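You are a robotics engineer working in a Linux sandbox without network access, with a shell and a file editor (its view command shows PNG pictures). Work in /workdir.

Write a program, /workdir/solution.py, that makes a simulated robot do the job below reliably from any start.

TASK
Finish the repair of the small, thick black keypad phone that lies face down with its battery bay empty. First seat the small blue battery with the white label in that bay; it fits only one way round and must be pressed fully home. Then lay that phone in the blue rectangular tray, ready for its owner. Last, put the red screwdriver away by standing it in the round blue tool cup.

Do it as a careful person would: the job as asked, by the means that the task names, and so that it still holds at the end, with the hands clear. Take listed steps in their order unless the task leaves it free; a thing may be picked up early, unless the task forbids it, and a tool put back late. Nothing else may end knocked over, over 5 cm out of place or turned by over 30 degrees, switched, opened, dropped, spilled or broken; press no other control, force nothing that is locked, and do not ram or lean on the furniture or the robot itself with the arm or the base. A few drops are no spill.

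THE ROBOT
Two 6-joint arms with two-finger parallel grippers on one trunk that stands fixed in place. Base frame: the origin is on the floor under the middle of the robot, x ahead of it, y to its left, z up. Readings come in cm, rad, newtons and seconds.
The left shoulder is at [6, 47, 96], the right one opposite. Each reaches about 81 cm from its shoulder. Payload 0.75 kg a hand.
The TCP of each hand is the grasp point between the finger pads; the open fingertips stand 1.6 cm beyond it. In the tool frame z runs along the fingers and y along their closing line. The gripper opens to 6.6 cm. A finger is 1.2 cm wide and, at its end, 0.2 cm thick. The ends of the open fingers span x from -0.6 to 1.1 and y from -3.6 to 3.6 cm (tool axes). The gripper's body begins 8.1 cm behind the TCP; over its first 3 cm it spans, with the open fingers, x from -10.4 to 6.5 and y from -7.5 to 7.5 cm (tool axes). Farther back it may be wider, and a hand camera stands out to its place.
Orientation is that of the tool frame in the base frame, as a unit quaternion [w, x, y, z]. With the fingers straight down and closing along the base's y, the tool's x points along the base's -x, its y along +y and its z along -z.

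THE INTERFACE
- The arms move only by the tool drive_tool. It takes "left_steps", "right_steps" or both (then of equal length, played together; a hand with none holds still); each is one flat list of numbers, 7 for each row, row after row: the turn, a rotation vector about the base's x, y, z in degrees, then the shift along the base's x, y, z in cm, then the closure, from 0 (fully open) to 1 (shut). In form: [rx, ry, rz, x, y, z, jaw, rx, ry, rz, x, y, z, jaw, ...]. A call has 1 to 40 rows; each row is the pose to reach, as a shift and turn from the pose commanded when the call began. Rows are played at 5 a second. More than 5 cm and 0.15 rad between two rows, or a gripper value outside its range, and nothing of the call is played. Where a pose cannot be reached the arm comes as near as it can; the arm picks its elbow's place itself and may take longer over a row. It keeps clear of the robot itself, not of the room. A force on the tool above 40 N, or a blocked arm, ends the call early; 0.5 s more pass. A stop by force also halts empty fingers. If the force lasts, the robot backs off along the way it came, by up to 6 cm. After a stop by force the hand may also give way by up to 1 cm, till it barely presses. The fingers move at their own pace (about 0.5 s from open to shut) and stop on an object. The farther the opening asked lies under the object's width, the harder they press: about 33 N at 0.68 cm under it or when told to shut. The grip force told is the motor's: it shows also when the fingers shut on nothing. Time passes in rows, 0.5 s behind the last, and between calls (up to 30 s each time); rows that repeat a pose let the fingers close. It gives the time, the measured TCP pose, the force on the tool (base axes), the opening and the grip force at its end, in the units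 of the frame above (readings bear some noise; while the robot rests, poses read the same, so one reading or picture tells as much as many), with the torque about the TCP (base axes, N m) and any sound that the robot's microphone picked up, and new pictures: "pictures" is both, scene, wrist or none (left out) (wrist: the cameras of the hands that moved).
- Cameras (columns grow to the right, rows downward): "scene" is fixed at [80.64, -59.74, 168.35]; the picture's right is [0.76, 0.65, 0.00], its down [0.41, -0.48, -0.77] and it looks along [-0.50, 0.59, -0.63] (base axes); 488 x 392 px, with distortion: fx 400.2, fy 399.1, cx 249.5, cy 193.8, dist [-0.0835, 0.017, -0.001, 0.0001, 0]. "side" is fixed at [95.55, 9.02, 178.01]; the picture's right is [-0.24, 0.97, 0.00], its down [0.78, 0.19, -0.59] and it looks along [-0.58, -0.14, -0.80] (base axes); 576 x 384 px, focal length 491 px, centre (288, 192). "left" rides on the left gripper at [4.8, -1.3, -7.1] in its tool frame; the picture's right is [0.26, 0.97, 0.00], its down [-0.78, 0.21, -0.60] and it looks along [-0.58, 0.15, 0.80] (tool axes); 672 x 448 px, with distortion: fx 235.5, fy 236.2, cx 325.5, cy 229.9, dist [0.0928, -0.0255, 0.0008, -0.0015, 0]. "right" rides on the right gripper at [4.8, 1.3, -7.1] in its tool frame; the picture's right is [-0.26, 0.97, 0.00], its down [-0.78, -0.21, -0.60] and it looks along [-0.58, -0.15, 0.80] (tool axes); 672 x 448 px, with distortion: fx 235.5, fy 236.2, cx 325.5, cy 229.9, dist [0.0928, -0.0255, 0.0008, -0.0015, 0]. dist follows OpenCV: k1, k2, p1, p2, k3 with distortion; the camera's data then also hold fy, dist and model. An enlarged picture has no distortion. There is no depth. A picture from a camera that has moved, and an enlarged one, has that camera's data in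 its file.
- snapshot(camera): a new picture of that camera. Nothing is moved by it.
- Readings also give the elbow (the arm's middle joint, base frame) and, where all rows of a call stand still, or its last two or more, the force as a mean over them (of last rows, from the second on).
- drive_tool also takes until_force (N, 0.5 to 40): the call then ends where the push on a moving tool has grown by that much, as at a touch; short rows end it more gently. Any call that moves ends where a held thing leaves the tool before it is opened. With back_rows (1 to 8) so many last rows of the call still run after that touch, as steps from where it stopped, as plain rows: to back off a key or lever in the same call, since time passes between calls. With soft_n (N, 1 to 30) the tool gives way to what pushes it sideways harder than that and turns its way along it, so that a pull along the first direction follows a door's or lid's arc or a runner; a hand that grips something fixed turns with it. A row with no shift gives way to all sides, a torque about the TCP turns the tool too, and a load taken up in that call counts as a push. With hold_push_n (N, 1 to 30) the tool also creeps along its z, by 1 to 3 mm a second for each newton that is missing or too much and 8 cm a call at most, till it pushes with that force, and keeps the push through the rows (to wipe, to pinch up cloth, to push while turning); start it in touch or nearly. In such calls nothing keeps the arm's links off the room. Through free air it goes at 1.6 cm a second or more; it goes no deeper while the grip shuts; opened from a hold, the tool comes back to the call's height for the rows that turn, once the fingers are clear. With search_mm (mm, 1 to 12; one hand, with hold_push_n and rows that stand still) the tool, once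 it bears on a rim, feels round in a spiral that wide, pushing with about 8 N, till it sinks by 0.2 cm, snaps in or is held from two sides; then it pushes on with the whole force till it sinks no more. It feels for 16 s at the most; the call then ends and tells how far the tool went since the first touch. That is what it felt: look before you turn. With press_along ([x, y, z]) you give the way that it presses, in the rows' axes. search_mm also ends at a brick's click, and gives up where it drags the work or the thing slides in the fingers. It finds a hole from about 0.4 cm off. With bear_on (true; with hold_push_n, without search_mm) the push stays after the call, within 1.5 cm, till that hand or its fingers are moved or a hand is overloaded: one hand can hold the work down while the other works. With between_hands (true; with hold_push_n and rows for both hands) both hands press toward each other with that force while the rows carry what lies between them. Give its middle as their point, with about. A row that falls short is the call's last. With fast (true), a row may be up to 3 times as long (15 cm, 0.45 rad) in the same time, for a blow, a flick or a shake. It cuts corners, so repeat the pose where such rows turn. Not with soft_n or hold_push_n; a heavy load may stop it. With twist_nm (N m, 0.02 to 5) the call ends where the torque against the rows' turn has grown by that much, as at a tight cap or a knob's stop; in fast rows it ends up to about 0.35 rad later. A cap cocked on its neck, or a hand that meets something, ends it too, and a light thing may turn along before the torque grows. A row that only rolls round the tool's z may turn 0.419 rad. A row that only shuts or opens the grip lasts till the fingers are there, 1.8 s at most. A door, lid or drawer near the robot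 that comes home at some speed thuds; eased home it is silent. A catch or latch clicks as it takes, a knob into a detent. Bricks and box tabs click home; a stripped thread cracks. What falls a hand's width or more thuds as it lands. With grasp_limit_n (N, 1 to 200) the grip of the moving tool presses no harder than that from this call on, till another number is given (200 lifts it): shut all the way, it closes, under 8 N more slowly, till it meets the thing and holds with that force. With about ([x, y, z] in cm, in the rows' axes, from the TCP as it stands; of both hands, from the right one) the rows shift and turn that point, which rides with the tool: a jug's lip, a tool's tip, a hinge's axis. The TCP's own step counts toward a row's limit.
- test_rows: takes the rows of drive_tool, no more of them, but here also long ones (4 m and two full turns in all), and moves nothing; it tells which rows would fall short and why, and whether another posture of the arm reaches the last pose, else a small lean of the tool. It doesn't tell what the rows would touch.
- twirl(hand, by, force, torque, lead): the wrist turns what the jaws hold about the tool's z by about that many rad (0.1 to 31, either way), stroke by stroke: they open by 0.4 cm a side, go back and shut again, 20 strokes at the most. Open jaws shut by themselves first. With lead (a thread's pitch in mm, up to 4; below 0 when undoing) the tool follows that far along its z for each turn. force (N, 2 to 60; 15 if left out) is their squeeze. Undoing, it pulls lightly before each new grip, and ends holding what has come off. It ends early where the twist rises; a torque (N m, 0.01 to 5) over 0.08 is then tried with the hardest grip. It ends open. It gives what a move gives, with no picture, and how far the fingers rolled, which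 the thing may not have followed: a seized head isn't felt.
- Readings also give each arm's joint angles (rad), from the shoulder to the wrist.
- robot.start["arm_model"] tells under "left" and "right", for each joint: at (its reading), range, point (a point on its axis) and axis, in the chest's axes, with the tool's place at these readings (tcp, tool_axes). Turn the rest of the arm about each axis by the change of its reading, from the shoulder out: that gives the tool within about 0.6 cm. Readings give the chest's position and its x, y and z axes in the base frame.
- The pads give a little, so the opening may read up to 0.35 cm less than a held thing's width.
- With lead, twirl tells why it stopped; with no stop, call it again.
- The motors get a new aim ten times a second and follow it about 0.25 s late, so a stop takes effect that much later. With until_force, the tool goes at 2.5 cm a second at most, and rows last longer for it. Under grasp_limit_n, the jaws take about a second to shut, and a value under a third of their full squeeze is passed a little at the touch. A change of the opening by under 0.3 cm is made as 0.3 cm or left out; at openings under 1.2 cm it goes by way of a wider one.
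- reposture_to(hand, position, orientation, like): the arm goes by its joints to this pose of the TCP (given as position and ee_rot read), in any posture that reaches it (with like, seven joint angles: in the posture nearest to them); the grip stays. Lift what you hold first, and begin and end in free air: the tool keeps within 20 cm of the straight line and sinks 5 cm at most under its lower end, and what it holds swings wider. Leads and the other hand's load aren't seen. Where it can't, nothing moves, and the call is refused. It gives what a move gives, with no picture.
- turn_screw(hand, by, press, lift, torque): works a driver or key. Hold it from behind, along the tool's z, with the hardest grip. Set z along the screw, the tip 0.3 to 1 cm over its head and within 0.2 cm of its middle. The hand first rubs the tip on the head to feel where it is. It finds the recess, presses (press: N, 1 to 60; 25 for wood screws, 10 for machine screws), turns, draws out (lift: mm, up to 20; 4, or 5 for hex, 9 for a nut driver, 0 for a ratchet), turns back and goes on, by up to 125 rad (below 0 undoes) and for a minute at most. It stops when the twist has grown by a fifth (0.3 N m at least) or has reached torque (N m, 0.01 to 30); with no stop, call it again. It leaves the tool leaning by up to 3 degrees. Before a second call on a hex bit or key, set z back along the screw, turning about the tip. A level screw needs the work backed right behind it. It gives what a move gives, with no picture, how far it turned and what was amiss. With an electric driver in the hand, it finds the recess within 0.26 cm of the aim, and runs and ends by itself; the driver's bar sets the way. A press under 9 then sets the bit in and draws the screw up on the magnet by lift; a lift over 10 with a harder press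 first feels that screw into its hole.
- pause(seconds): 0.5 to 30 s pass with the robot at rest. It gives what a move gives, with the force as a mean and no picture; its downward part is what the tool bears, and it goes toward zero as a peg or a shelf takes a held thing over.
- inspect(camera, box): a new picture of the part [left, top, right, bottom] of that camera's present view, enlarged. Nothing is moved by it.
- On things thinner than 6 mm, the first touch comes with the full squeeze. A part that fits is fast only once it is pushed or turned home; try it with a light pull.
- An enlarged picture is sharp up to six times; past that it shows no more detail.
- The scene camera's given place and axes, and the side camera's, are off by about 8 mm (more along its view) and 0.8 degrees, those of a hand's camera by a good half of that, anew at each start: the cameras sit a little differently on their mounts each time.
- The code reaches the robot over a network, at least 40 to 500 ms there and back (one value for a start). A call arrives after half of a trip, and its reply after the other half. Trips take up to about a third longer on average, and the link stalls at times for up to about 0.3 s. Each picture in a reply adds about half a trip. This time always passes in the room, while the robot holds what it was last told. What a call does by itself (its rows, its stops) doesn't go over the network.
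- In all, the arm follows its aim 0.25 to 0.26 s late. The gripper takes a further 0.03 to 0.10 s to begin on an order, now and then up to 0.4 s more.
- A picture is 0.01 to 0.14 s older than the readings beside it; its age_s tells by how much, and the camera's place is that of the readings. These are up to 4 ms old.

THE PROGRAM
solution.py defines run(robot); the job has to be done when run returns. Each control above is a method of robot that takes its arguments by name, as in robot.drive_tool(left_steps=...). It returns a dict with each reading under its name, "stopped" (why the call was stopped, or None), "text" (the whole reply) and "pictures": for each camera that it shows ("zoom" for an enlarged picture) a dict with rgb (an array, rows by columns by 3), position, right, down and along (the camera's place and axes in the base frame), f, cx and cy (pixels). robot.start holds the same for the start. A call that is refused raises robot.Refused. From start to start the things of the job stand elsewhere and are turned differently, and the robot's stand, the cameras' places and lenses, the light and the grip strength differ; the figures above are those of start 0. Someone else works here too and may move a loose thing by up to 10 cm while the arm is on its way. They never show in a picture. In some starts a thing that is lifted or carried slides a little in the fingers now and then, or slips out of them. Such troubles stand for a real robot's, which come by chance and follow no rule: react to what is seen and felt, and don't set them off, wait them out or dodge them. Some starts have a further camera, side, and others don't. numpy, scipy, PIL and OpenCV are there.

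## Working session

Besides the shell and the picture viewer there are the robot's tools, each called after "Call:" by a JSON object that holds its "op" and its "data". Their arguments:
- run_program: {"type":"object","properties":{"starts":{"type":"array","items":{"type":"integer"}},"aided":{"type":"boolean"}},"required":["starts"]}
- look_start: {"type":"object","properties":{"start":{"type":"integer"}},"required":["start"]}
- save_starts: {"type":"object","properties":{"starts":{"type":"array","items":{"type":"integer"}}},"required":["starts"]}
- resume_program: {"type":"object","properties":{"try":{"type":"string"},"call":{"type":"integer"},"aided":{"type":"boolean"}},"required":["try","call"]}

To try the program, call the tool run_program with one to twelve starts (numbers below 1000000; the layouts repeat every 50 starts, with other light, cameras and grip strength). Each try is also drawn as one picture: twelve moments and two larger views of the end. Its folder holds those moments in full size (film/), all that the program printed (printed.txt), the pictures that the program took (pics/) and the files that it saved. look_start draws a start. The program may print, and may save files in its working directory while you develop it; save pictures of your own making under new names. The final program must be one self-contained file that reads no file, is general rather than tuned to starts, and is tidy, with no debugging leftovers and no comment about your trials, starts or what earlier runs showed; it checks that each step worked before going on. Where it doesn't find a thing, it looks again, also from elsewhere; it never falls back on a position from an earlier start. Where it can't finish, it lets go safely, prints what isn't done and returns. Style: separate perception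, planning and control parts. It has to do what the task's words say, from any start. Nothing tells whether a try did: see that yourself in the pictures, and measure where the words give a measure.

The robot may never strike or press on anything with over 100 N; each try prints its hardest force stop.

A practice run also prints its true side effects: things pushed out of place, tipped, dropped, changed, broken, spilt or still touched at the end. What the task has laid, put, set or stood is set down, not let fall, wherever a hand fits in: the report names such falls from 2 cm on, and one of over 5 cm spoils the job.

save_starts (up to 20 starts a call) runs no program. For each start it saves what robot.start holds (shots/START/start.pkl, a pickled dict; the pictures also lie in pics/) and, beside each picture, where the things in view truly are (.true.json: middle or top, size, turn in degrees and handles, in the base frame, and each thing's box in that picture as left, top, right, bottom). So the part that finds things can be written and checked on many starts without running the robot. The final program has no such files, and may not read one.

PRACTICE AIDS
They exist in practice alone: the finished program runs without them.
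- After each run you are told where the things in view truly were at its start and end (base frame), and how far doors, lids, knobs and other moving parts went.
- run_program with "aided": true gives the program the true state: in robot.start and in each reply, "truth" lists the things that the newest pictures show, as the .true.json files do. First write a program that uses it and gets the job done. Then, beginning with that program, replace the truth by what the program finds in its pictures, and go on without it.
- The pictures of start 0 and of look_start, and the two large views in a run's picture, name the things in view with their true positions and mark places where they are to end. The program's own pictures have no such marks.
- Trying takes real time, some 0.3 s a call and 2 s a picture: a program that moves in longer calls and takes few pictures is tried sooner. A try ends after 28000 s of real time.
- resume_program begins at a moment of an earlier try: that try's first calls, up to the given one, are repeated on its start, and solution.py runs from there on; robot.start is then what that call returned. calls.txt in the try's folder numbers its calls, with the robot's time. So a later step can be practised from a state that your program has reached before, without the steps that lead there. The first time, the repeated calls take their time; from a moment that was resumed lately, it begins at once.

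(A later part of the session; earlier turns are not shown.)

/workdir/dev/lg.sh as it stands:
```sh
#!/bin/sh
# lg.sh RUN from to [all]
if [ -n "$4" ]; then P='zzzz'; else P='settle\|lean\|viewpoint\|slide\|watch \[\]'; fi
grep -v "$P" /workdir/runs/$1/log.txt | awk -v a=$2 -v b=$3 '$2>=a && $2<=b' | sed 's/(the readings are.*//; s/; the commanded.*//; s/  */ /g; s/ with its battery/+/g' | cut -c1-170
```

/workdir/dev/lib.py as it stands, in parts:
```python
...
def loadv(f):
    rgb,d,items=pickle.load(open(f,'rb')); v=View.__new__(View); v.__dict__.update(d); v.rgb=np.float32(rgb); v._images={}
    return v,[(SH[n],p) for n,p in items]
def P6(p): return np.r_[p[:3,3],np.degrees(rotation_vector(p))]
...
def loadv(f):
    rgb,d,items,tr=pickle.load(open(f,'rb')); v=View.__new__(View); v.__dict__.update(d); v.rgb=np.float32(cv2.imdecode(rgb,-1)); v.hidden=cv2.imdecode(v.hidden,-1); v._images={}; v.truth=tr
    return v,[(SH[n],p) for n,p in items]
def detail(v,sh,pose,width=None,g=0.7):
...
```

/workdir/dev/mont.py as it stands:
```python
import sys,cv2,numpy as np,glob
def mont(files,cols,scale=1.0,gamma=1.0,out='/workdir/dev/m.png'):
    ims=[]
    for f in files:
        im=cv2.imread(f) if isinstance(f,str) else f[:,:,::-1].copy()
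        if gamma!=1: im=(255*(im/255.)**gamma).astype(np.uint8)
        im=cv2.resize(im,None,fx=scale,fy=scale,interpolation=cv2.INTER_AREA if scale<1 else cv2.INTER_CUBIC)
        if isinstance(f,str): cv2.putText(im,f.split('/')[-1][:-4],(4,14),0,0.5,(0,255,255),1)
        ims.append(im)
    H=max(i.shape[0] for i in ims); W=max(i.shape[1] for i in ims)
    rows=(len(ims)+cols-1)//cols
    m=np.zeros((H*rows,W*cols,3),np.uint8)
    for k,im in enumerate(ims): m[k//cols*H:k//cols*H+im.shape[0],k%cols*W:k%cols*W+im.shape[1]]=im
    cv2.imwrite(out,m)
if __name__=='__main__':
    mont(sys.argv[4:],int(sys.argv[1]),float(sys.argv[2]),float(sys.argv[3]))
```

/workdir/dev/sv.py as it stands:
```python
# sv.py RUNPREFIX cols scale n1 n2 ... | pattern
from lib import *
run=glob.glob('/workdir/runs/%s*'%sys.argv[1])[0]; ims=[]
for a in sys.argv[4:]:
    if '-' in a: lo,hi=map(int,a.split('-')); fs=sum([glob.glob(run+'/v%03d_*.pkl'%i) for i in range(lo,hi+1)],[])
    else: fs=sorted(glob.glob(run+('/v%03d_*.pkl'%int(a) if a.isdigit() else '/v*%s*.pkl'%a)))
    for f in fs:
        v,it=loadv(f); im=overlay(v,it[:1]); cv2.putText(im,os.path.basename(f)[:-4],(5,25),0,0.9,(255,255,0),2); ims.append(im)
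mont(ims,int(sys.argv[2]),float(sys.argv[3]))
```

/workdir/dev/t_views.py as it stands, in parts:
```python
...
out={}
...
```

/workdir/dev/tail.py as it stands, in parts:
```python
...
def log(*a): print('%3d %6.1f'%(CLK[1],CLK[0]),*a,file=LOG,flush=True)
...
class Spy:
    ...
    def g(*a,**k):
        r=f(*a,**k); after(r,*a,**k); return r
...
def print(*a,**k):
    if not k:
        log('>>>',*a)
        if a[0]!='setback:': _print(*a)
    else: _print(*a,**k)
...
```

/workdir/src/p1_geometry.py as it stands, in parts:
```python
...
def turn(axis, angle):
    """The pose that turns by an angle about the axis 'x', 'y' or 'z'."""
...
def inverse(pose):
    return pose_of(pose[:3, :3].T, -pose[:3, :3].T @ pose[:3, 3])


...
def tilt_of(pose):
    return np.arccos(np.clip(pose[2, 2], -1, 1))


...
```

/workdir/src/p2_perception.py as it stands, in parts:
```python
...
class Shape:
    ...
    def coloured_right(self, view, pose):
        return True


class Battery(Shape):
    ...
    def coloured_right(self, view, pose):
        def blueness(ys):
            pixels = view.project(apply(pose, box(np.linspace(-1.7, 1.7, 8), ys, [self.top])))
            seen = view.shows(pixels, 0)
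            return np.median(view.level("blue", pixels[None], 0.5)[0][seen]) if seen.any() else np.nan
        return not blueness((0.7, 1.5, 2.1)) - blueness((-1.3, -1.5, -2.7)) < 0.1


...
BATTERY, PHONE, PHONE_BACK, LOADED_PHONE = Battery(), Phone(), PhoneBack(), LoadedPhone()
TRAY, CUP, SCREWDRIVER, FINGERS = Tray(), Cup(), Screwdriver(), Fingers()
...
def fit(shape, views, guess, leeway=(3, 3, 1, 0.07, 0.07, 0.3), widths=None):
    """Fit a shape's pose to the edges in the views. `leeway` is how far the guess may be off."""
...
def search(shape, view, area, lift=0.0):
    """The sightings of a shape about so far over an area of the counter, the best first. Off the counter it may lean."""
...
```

View /workdir/dev/m.png

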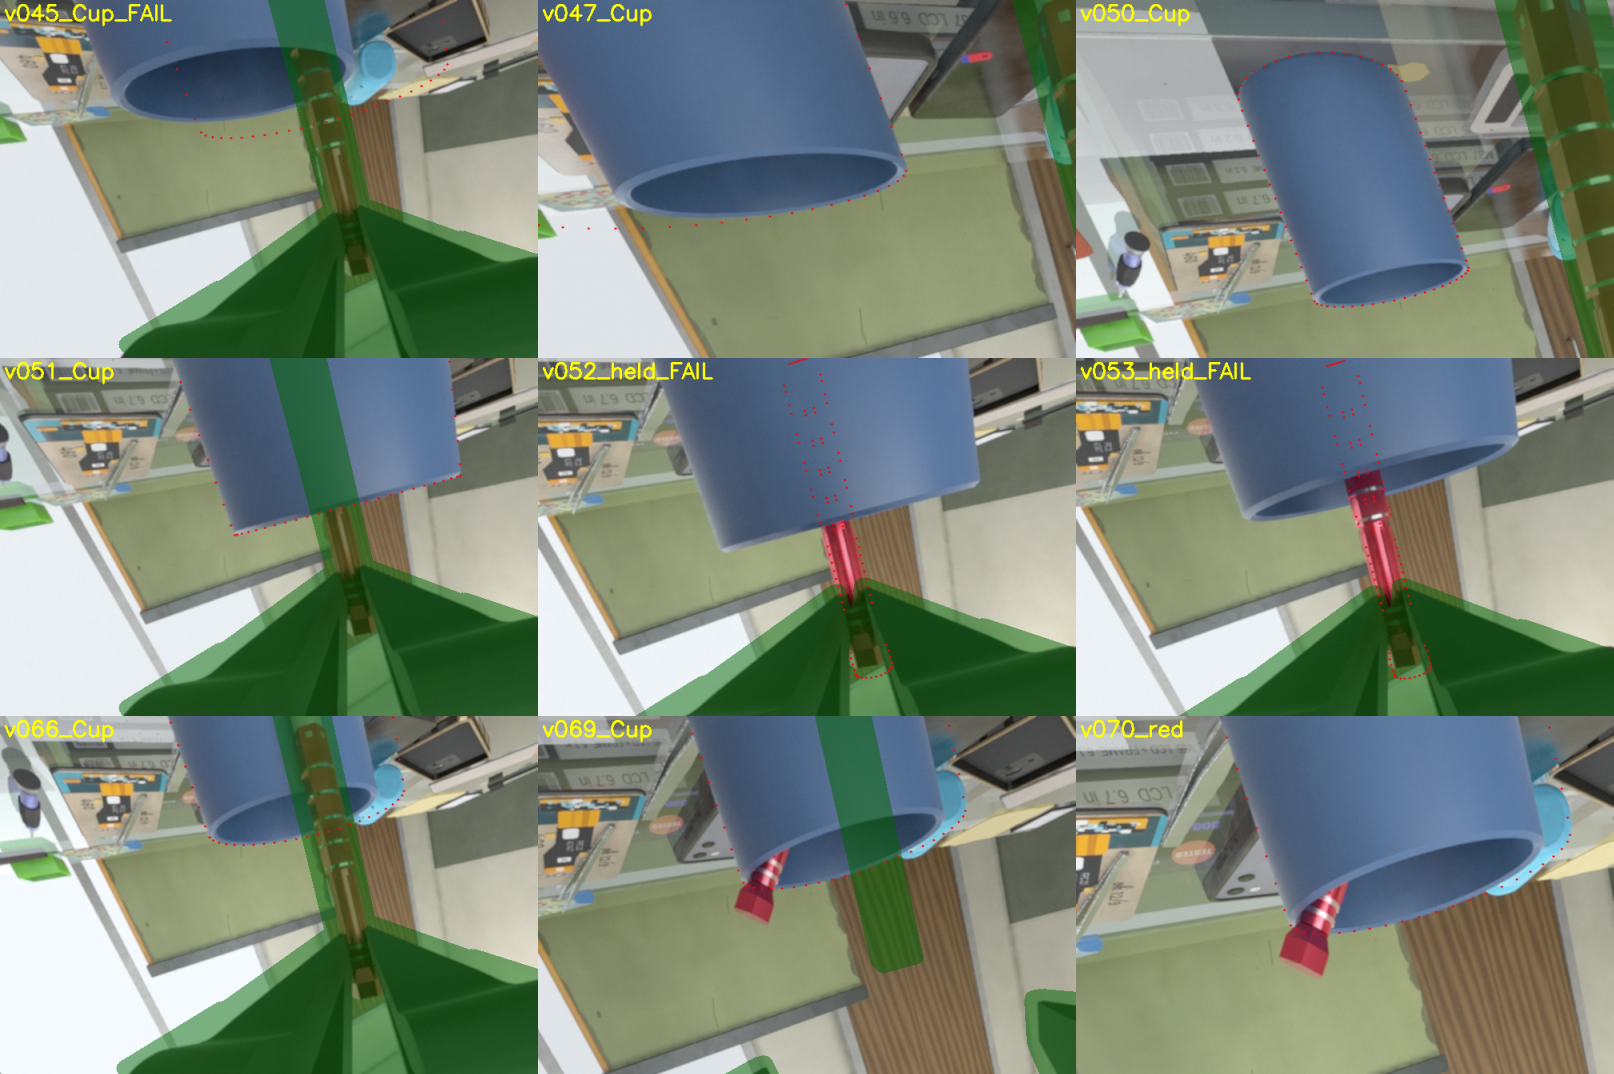

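```bash
cd /workdir/dev; cat > t_sag.py <<'E'
import glob,re,numpy as np
np.set_printoptions(suppress=True,precision=3,linewidth=170)
D=[]
for f in sorted(glob.glob('/workdir/runs/01[5-9]*/log.txt')+glob.glob('/workdir/runs/0[2-9]*/log.txt')):
    last={}
    for l in open(f):
        m=re.search(r'travel (\w+) \[(.*?)\] err \[(.*?)\] (\S+) q \[(.*?)\]',l)
        if m:
            s=m[1]; t,e,q=(np.array(m[i].split(),float) for i in (2,3,5))
            if s in last and np.linalg.norm(t-last[s][0])>9: D.append((last[s][1],q,e))
            last[s]=(t,q)
def feats(q):
    l,sl=q[1],q[1]+q[2]
    h=np.sin(sl)*np.cos(q[4])+np.cos(sl)*np.sin(q[4])*np.cos(q[3])
    return np.array([np.sin(l),np.sin(sl),h])
X=[];Y=[]
for a,b,e in D:
    d=feats(b)-feats(a); r=feats(b)@(30.6,30,20); r2=feats(b)[1:]@(30,20)
    X.append([*(-r*d),*(-r2*d[1:]),-r*np.sign(b[1]-a[1]),-r2*np.sign(b[2]-a[2]),1]); Y.append(e[2])
X=np.array(X);Y=np.array(Y); print(len(Y),Y.std())
for cols in ([0],[0,1],[0,1,2],[0,1,2,5,6],[0,1,2,3,4,5,6,7]):
    ok=np.ones(len(Y),bool)
    for _ in range(4):
        c=np.linalg.lstsq(X[ok][:,cols],Y[ok],rcond=None)[0]; res=Y-X[:,cols]@c; ok=abs(res)<1.0
    print(cols,c*1000,res[ok].std(),(~ok).sum())
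E
python t_sag.py
```

```text
570 0.7765893107205329
[0] [28.017] 0.3322339333474288 22
[0, 1] [26.581 96.373] 0.3086674060923414 23
[0, 1, 2] [25.678 79.587 11.032] 0.2993873483026188 23
[0, 1, 2, 5, 6] [ 19.15  128.831  -1.899 -10.195 -20.59 ] 0.2265671401471662 31
[0, 1, 2, 3, 4, 5, 6, 7] [  24.876 -437.29   -52.955  700.417   88.822    3.476    2.301  143.001] 0.22801509095901665 2
```

```bash
cd /workdir/dev; ./lg.sh 016_start6 400 580 | cut -c1-150 | grep -v 'held sup' | head -50; python - <<'E'
from lib import *
ims=[]
for run,ns in (('016_start1',(50,52,62)),):
    for n in ns:
        f=glob.glob('/workdir/runs/%s/v%03d_*.pkl'%(run,n))[0]
        v,it=loadv(f); 
        im=detail(v,it[0][0],it[0][1]); cv2.putText(im,run[4:]+' '+os.path.basename(f)[:-4],(5,25),0,0.9,(255,255,0),2); ims.append(im)
        if n==52:
            s=fit(SCREWDRIVER,[v],it[1][1],(0.2, 0.6, 0.4, 0.2, 0.04, 0.04)); print(s.support,s.seen,P6(inverse(it[1][1])@s.pose)); ims.append(detail(v,SCREWDRIVER,s.pose))
mont(ims,2,1.0)
E
```

```text
267 405.7 v091_PhoneB doubt 0.3 sup 0.85 seen 0.46 delta [ 0.03 -0.03 0.01 0.01 -0.07 0.05] TRUE err (0.3 0.6 -5.7) foot 90.0
268 407.6 LET GO
272 413.4 travel left [41.75 3.18 94.6 ] err [ 0.11 -0.18 0.42] 0.3 q [-0.81 0.76 0.97 -0.25 1.12 0.82]
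273 413.4 v092_PhoneB doubt 1.2 sup 0.90 seen 1.00 delta [-0.11 0.22 -0.13 0.74 0.72 0.09] TRUE err (0.1 0.8 -5.6) foot 90.0
274 413.4 v093_Batter doubt 1.2 sup 1.00 seen 1.00 delta [0.08 0.05 0.12 0.29 0.01 0.06] TRUE err (-0.1 0.5 -5.6) foot 91.0
274 413.4 BAY True [0.08 0.05 0.12 0.29 0.01 0.06]
278 424.1 HEARD snap
278 424.1 FORCE left [12.0, -12.5, 15.4]
278 424.1 PRESS 8 True
281 429.4 travel left [41.61 3.22 95.33] err [-0.11 -0.09 -0.73] 0.8 q [-0.81 0.78 0.97 -0.24 1.14 0.81]
282 429.4 v094_PhoneB doubt 1.2 sup 0.92 seen 1.00 delta [-0.01 -0.06 0.04 -0.06 0.07 -0.04] TRUE err (-0.0 0.5 -5.7) foot 90.0
283 429.4 v095_Batter doubt 1.2 sup 1.00 seen 1.00 delta [-0.07 -0.21 -0.1 -0.03 0.06 0.01] TRUE err (-0.2 0.4 -5.6) foot 90.9
283 429.4 BAY True [ 0.01 -0.16 0.01 0.26 0.07 0.07]
283 429.4 TRAY False [ -9.36 15.28 0. -0. -0. -156.38]
283 429.4 PLAN phone+ left cost 2.7 y -0.2 tilt -12 roll 0 cam -1 goal tilt 12
285 438.0 travel left [41.58 1.98 96.21] err [ 0.06 -0.03 0.25] 4.2 q [-0.88 1.05 0.37 -0.07 1.66 -2.47]
286 438.0 v096_Loaded doubt 2.0 sup 0.94 seen 0.72 delta [0.44 0.09 0.35 0.81 0.83 1.04] TRUE err (0.4 0.6 -4.6) foot 90.0
288 438.0 PLAN phone+ left cost 2.9 y -0.2 tilt -12 roll 0 cam -1 goal tilt 12
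290 442.8 travel left [42.1 1.99 93.71] err [ 0. -0.02 -0.7 ] 0.5 q [-0.87 0.99 0.59 -0.07 1.45 -2.48]
291 442.8 v097_Loaded doubt 0.8 sup 0.96 seen 0.85 delta [ 1.01 -1. -0.07 -0.11 -0.13 -1.31] TRUE err (0.3 0.5 -6.0) foot 90.0
293 447.0 FORCE left [6.4, -7.6, 11.5]
294 448.5 STOPPED stopped in row 5 (left hand): the force on the tool passed its limit at 40 N 
294 448.5 >>> setback: the left arm was stopped: stopped in row 5 (left hand): the force on the tool passed its limit at 40 N 
296 451.9 FORCE left [16.8, -18.9, 11.7]
297 453.5 FORCE left [11.1, -12.2, 12.1]
298 455.3 FORCE left [10.2, -12.0, 15.6]
298 455.3 TRAY False [ -11.17 15.55 0. -0. -0. -156.38]
298 455.3 PLAN phone+ left cost 3.4 y -0.2 tilt -18 roll 0 cam -1 goal tilt 18
299 456.4 FORCE left [7.4, -6.7, 13.7]
300 459.1 travel left [43.15 1.19 96.18] err [-0.53 0.75 -3.33] 5.5 q [-0.84 1.02 0.56 -0.14 1.47 -2.45]
301 459.1 v098_Loaded_FAIL doubt 2.0
313 471.5 travel left [43.15 1.19 98.18] err [-0.53 0.45 -1.67] 2.8 q [-0.84 0.99 0.49 -0.16 1.52 -2.43]
314 471.5 v099_Loaded_FAIL doubt 2.0
326 483.7 travel left [ 43.15 3.36 100.18] err [ 0.21 -0.13 0.44] 0.4 q [-0.81 0.9 0.51 -0.15 1.53 -2.41]
327 483.7 v100_Loaded_FAIL doubt 2.0
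350 511.6 travel left [ 25. 40.9 113. ] err [0. 0.04 1.79] 2.2 q [-0.35 -0.26 1.54 0.05 1.91 -0.33]
362 524.9 travel left [ 32. 28.21 110. ] err [-0.04 0.03 -0.68] 1.2 q [-0.75 0. 1.51 0.2 1.54 -0.73]
365 533.0 travel left [ 32. 9.4 110. ] err [ 0. -0.14 -0.29] 0.5 q [-1.07 0.53 0.82 0.23 1.74 -1.01]
368 538.0 FORCE left [-11.5, 12.1, -11.3]
368 538.0 travel left [ 42. 14.1 110. ] err [ 0.03 0.05 -0.17] 0.4 q [-0.82 0.63 0.66 0.2 1.76 -0.76]
371 545.0 travel left [ 44. 30.56 110. ] err [ 0.15 -0.11 0.2 ] 0.7 q [-0.48 0.28 1.16 0.15 1.54 -0.47]
373 551.0 travel left [ 25. 40.9 113. ] err [-0.16 0.22 0.93] 1.3 q [-0.37 -0.31 1.6 0.07 1.84 -0.35]
375 556.2 travel right [ 32. -28.19 110. ] err [ 0. 0.11 -0.64] 1.1 q [ 0.73 -0.02 1.51 -0.17 1.51 0.69]
378 564.1 travel right [ 32. -9.4 110. ] err [-0.05 -0.05 -0.3 ] 0.6 q [ 1.06 0.48 0.88 -0.22 1.68 1. ]
381 569.2 travel right [ 42. -14.1 110. ] err [ 0.1 0.02 -0.06] 0.5 q [ 0.81 0.59 0.7 -0.17 1.7 0.74]
384 576.0 travel right [ 44. -30.54 110. ] err [ 0.03 -0.05 0.28] 0.8 q [ 0.46 0.25 1.18 -0.11 1.51 0.42]
385 576.0 >>> setback: cannot find the phone+
385 576.0 TRAY False [ -11.17 15.55 0. -0. -0. -156.38]
385 576.0 PLAN phone+ left cost 3.4 y -0.2 tilt -18 roll 0 cam -1 goal tilt 18
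0.6888888888888889 0.4879500364742666 [ 0.09 -0.03  0.18 -0.97 -0.03 -0.28]
```

View /workdir/dev/m.png

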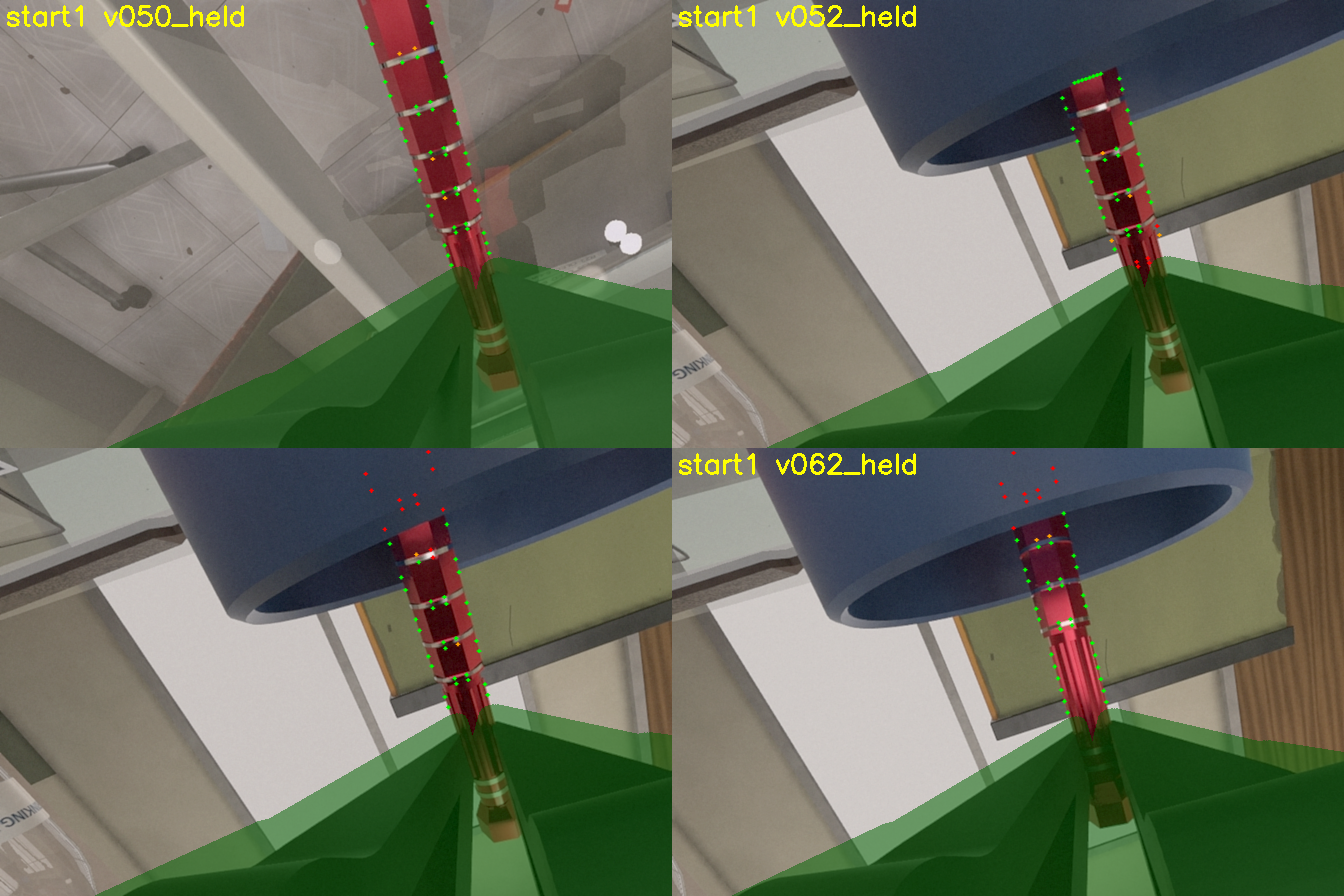

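```bash
cd /workdir/dev; ./lg.sh 016_start6 432 460 all | cut -c1-150; python sv.py 016_start6 3 0.8 95-100
```

```text
285 438.0 travel left [41.58 1.98 96.21] err [ 0.06 -0.03 0.25] 4.2 q [-0.88 1.05 0.37 -0.07 1.66 -2.47]
286 438.0 v096_Loaded doubt 2.0 sup 0.94 seen 0.72 delta [0.44 0.09 0.35 0.81 0.83 1.04] TRUE err (0.4 0.6 -4.6) foot 90.0
286 438.0 lean left [-4.16 0.56 -1.2 ] dz 0.30
288 438.0 watch []
288 438.0 PLAN phone+ left cost 2.9 y -0.2 tilt -12 roll 0 cam -1 goal tilt 12
289 439.9 viewpoint ['phone w'] [0. 0. 1.82]
290 442.8 travel left [42.1 1.99 93.71] err [ 0. -0.02 -0.7 ] 0.5 q [-0.87 0.99 0.59 -0.07 1.45 -2.48]
291 442.8 v097_Loaded doubt 0.8 sup 0.96 seen 0.85 delta [ 1.01 -1. -0.07 -0.11 -0.13 -1.31] TRUE err (0.3 0.5 -6.0) foot 90.0
291 442.8 lean left [-4.07 0.64 0.11] dz 0.38
293 447.0 FORCE left [6.4, -7.6, 11.5]
293 447.0 slide [-1.01 1.13 -0.5 ] 2.9
294 448.5 STOPPED stopped in row 5 (left hand): the force on the tool passed its limit at 40 N 
294 448.5 >>> setback: the left arm was stopped: stopped in row 5 (left hand): the force on the tool passed its limit at 40 N 
295 450.1 slide [-1.14 1.37 -2.2 ] 5.1
296 451.9 FORCE left [16.8, -18.9, 11.7]
296 451.9 slide [-1.25 1.39 -2.25] 5.2
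297 453.5 FORCE left [11.1, -12.2, 12.1]
297 453.5 slide [-1.02 1.16 -2.18] 4.6
298 455.3 FORCE left [10.2, -12.0, 15.6]
298 455.3 slide [-1.24 1.42 -2.16] 5.5
298 455.3 TRAY False [ -11.17 15.55 0. -0. -0. -156.38]
298 455.3 PLAN phone+ left cost 3.4 y -0.2 tilt -18 roll 0 cam -1 goal tilt 18
299 456.4 FORCE left [7.4, -6.7, 13.7]
299 456.4 viewpoint ['phone w'] [0. 0. 4.32]
300 459.1 travel left [43.15 1.19 96.18] err [-0.53 0.75 -3.33] 5.5 q [-0.84 1.02 0.56 -0.14 1.47 -2.45]
301 459.1 v098_Loaded_FAIL doubt 2.0
312 459.1 viewpoint ['phone w'] [0. 0. 6.32]
```

View /workdir/dev/m.png

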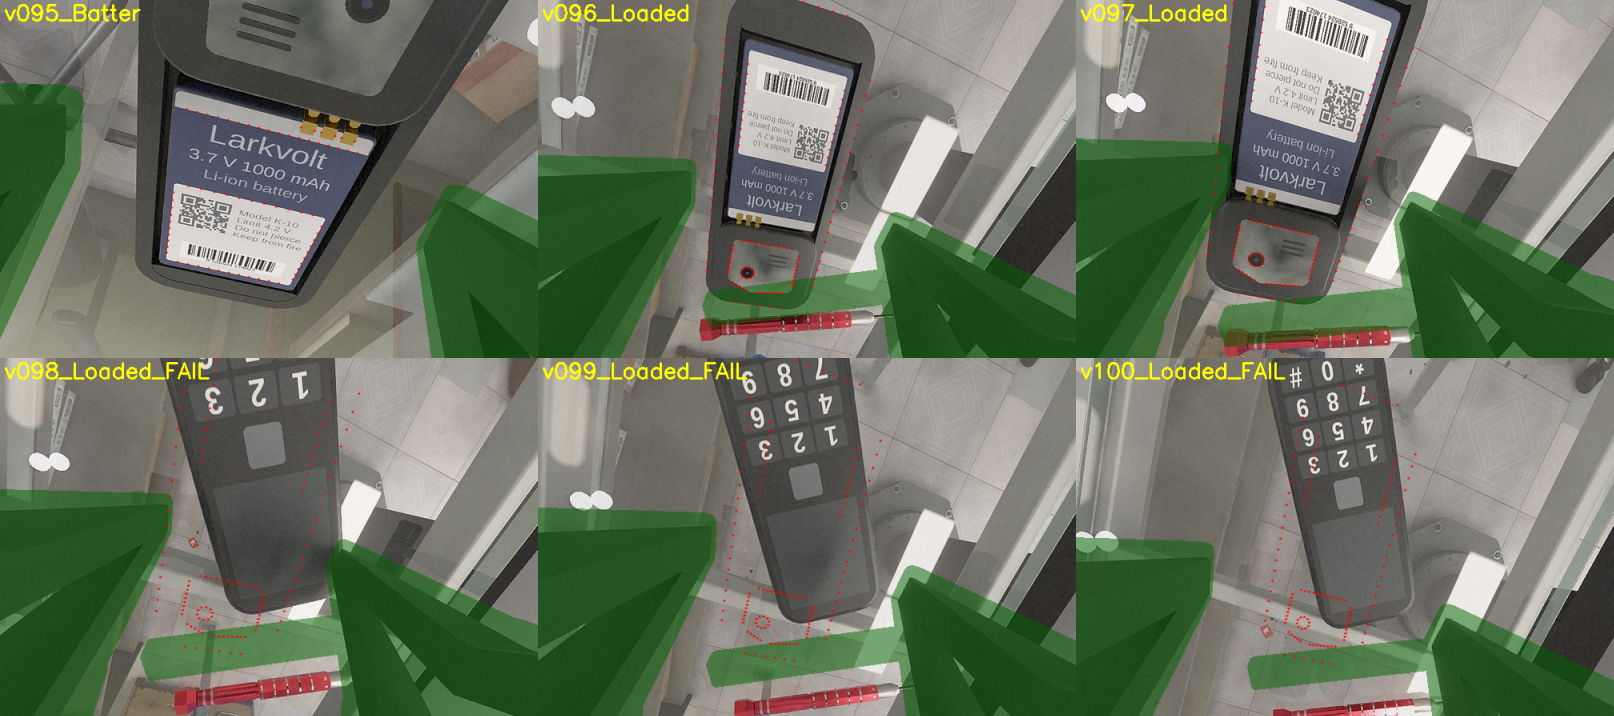

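```bash
cd /workdir/dev; cat edit.py; cat t_views.py; python - <<'E'
from lib import *
for n in (34,44,30,32):
    f=glob.glob('/workdir/runs/016_start6/v%03d_*.pkl'%n)[0]
    v,it=loadv(f); g=it[1][1]
    for w in (None,PHONE.search_widths[2:]):
        s=fit(it[0][0],[v],g,(0.6,0.6,0.32,0.03,0.03,0.09),w); print(n,'%.2f %.2f'%(s.support,s.seen),P6(inverse(g)@s.pose),it[0][0].coloured_right(v,s.pose))
L=(3,3,2,0.3,0.3,0.3)
for run,ns in (('016_start13',(15,16,17,18)),('016_start6',(13,14,15,16,17,19)),('015_start13',(42,43,44,45))):
  for n in ns:
    f=glob.glob('/workdir/runs/%s/v%03d_*.pkl'%(run,n))[0]
    v,it=loadv(f); sh,g=it[1]; out=[]
    for a,b in ((0,0),(0.3,0),(-0.3,0),(0,0.35),(0,-0.35)):
        s=fit(sh,[v],g@turn('x',a)@turn('y',b),L); out.append('%.2f/%.2f/%2.0f'%(s.support,s.seen,np.degrees(tilt_of(s.pose))))
    print(run,n,sh.name,out)
E
```

```text
class Edit:
    def __init__(s,p): s.p='/workdir/src/'+p; s.s=open(s.p).read()
    def rep(s,a,b):
        assert s.s.count(a)==1,(s.s.count(a),a); s.s=s.s.replace(a,b)
    def span(s,a,b,new):
        i=s.s.index(a); j=len(s.s) if b is None else s.s.index(b,i+1); s.s=s.s[:i]+new+s.s[j:]
    def save(s): open(s.p,'w').write(s.s)
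# t_views.py RUNGLOB PATTERN : re-run recognition on saved views
from lib import *
import re
out={}
for run in sorted(glob.glob('/workdir/runs/'+sys.argv[1])):
    for l in open(run+'/log.txt'):
        m=re.search(r'(v\d+_\w+)( doubt ([\d.]+))?( sup ([\d.]+))?',l)
        if not m or not re.search(sys.argv[2],m.group(1)) or 'red' in m.group(1): continue
        if int(m.group(1)[1:4])>int(sys.argv[3]): break
        v,it=loadv(run+'/'+m.group(1)+'.pkl'); sh,g=it[1]; t0=time.time()
        r=recognise_held(sh,v,g) if 'held' in m.group(1) else recognise(sh,v,g,float(m.group(3)))
        t=v.truth.get(NAMES[sh.name.split()[0]]); far=v.eye[2]>140
        err=None if (r is None or t is None or 'held' in m.group(1)) else np.r_[r.pose[:2,3]-t['centre'][:2],0 if sh is CUP else (np.degrees(yaw_of(r.pose))-t['yaw']+90)%180-90 if sh is TRAY else (np.degrees(yaw_of(r.pose))-t['yaw']+180)%360-180]
        gerr=99 if t is None else np.linalg.norm(g[:2,3]-t['centre'][:2])
        out.setdefault((type(sh).__name__,'held' if 'held' in m.group(1) else 'far' if far else 'near'),[]).append((r.support if r else 0,time.time()-t0,gerr))
        bad=(r is None and (gerr<4.5 or 'held' in m.group(1))) or (err is not None and (abs(err[:2]).max()>2.5 or abs(err[2])>8))
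        if bad or len(sys.argv)>4: print(run[-8:],m.group(1),'far' if far else '','old',m.group(5),'new',r and '%.2f %.2f'%(r.support,r.seen),err,'gerr %.1f'%gerr,P6(inverse(g)@r.pose) if r else '')
for k,r in out.items():
    r=np.array(r); ok=r[:,0]>0; print(k,len(r),'ok',ok.sum(),'sup pct',np.percentile(r[ok,0],(0,10,50)) if ok.any() else '','t %.2f'%r[:,1].mean())
34 0.82 0.32 [-0.01 -0.05  0.01 -0.25  0.14 -0.1 ] True
34 0.82 0.32 [-0.01 -0.05  0.01 -0.24  0.14 -0.1 ] True
44 0.84 0.33 [-0.02 -0.04  0.01 -0.17  0.11 -0.05] True
44 0.84 0.33 [-0.02 -0.04  0.01 -0.17  0.11 -0.04] True
30 0.91 0.27 [ 0.08  0.23  0.1  -0.74  0.55  0.02] True
30 0.91 0.27 [ 0.08  0.23  0.1  -0.74  0.55  0.02] True
32 0.85 0.32 [-0.07 -0.05 -0.03 -0.41  0.33 -0.13] True
32 0.85 0.32 [-0.07 -0.05 -0.03 -0.41  0.33 -0.13] True
016_start13 15 battery ['1.00/1.00/13', '1.00/1.00/13', '1.00/1.00/13', '1.00/1.00/13', '1.00/1.00/13']
016_start13 16 battery ['0.33/1.00/ 1', '0.27/1.00/21', '0.42/1.00/14', '0.38/1.00/ 7', '0.32/1.00/ 2']
016_start13 17 battery ['0.36/1.00/ 7', '0.24/1.00/18', '0.44/1.00/14', '0.36/1.00/ 8', '0.32/1.00/ 2']
016_start13 18 battery ['0.38/1.00/ 6', '0.24/1.00/18', '0.48/1.00/15', '0.39/1.00/11', '0.38/1.00/ 6']
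016_start6 13 battery ['0.45/1.00/15', '0.50/1.00/19', '0.23/1.00/12', '0.29/1.00/32', '0.38/1.00/24']
016_start6 14 battery ['0.61/1.00/15', '0.47/1.00/19', '1.00/1.00/21', '0.59/1.00/14', '1.00/1.00/21']
016_start6 15 battery ['0.36/1.00/14', '0.26/1.00/21', '0.11/1.00/10', '0.29/1.00/28', '0.26/1.00/21']
016_start6 16 battery ['0.61/1.00/13', '0.48/1.00/21', '1.00/1.00/22', '1.00/1.00/22', '1.00/1.00/22']
016_start6 17 battery ['0.59/1.00/ 3', '0.55/1.00/12', '1.00/1.00/18', '0.64/1.00/18', '1.00/1.00/18']
016_start6 19 battery ['0.29/1.00/ 5', '0.33/1.00/12', '0.12/1.00/37', '0.15/1.00/20', '0.26/1.00/16']
015_start13 42 phone with its battery ['0.27/1.00/ 8', '0.22/1.00/22', '0.14/1.00/20', '0.23/1.00/13', '0.19/1.00/ 9']
015_start13 43 phone with its battery ['0.62/0.00/ 3', '0.53/0.27/ 5', '0.66/0.00/15', '0.57/0.00/24', '0.55/0.00/18']
015_start13 44 phone with its battery ['0.32/1.00/10', '0.36/1.00/18', '0.11/1.00/19', '0.17/1.00/31', '0.32/1.00/25']
015_start13 45 phone with its battery ['0.30/1.00/ 7', '0.21/1.00/19', '0.39/1.00/18', '0.29/1.00/22', '0.29/1.00/ 8']
```

```bash
cd /workdir; cat src/p1_geometry.py | head -100
```

```text
"""Seat the battery in the keypad phone, lay the phone in the tray, stand the screwdriver in the cup.

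Lengths are in cm, angles in rad, poses are 4 x 4 matrices. The parts of the program:
geometry, perception (shapes fitted to pictures), planning (kinematics, clearance,
grasps), control (the arms) and the job itself.
"""
import itertools
from dataclasses import dataclass, field

import cv2
import numpy as np
from scipy import fft, ndimage
from scipy.spatial.transform import Rotation

COUNTER_Z = 90.0


# ---------------------------------------------------------------- geometry

def pose_of(rotation=np.eye(3), position=(0, 0, 0)):
    pose = np.eye(4)
    pose[:3, :3] = rotation
    pose[:3, 3] = position
    return pose


def shift(x=0.0, y=0.0, z=0.0):
    return pose_of(position=(x, y, z))


def turn(axis, angle):
    """The pose that turns by an angle about the axis 'x', 'y' or 'z'."""
    i, j = {"x": (1, 2), "y": (2, 0), "z": (0, 1)}[axis]
    pose = np.eye(4)
    pose[i, i] = pose[j, j] = np.cos(angle)
    pose[j, i] = np.sin(angle)
    pose[i, j] = -np.sin(angle)
    return pose


def flat_pose(x, y, yaw=0.0):
    """The pose of a thing that lies flat on the counter."""
    return shift(x, y, COUNTER_Z) @ turn("z", yaw)


def inverse(pose):
    return pose_of(pose[:3, :3].T, -pose[:3, :3].T @ pose[:3, 3])


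def apply(pose, points):
    return np.asarray(points, float) @ pose[:3, :3].T + pose[:3, 3]


def rotation_vector(pose):
    return Rotation.from_matrix(pose[:3, :3]).as_rotvec()


def rotation_by(vector):
    return Rotation.from_rotvec(vector).as_matrix()


def yaw_of(pose):
    return np.arctan2(pose[1, 0], pose[0, 0])


def tilt_of(pose):
    return np.arccos(np.clip(pose[2, 2], -1, 1))


def gap(a, b):
    """The distance and the angle between two poses."""
    return np.linalg.norm(a[:3, 3] - b[:3, 3]), np.linalg.norm(rotation_vector(inverse(a) @ b))


def apart(a, b):
    """The distance between two poses as seen from above."""
    return np.linalg.norm((a - b)[:2, 3])


def turned(a, b):
    """The angle between two poses as seen from above."""
    return (yaw_of(a) - yaw_of(b) + np.pi) % (2 * np.pi) - np.pi


def blend(a, b, share):
    rotation = a[:3, :3] @ rotation_by(share * rotation_vector(inverse(a) @ b))
    return pose_of(rotation, (1 - share) * a[:3, 3] + share * b[:3, 3])


def unit(vectors):
    return vectors / (np.linalg.norm(vectors, axis=-1, keepdims=True) + 1e-12)
```

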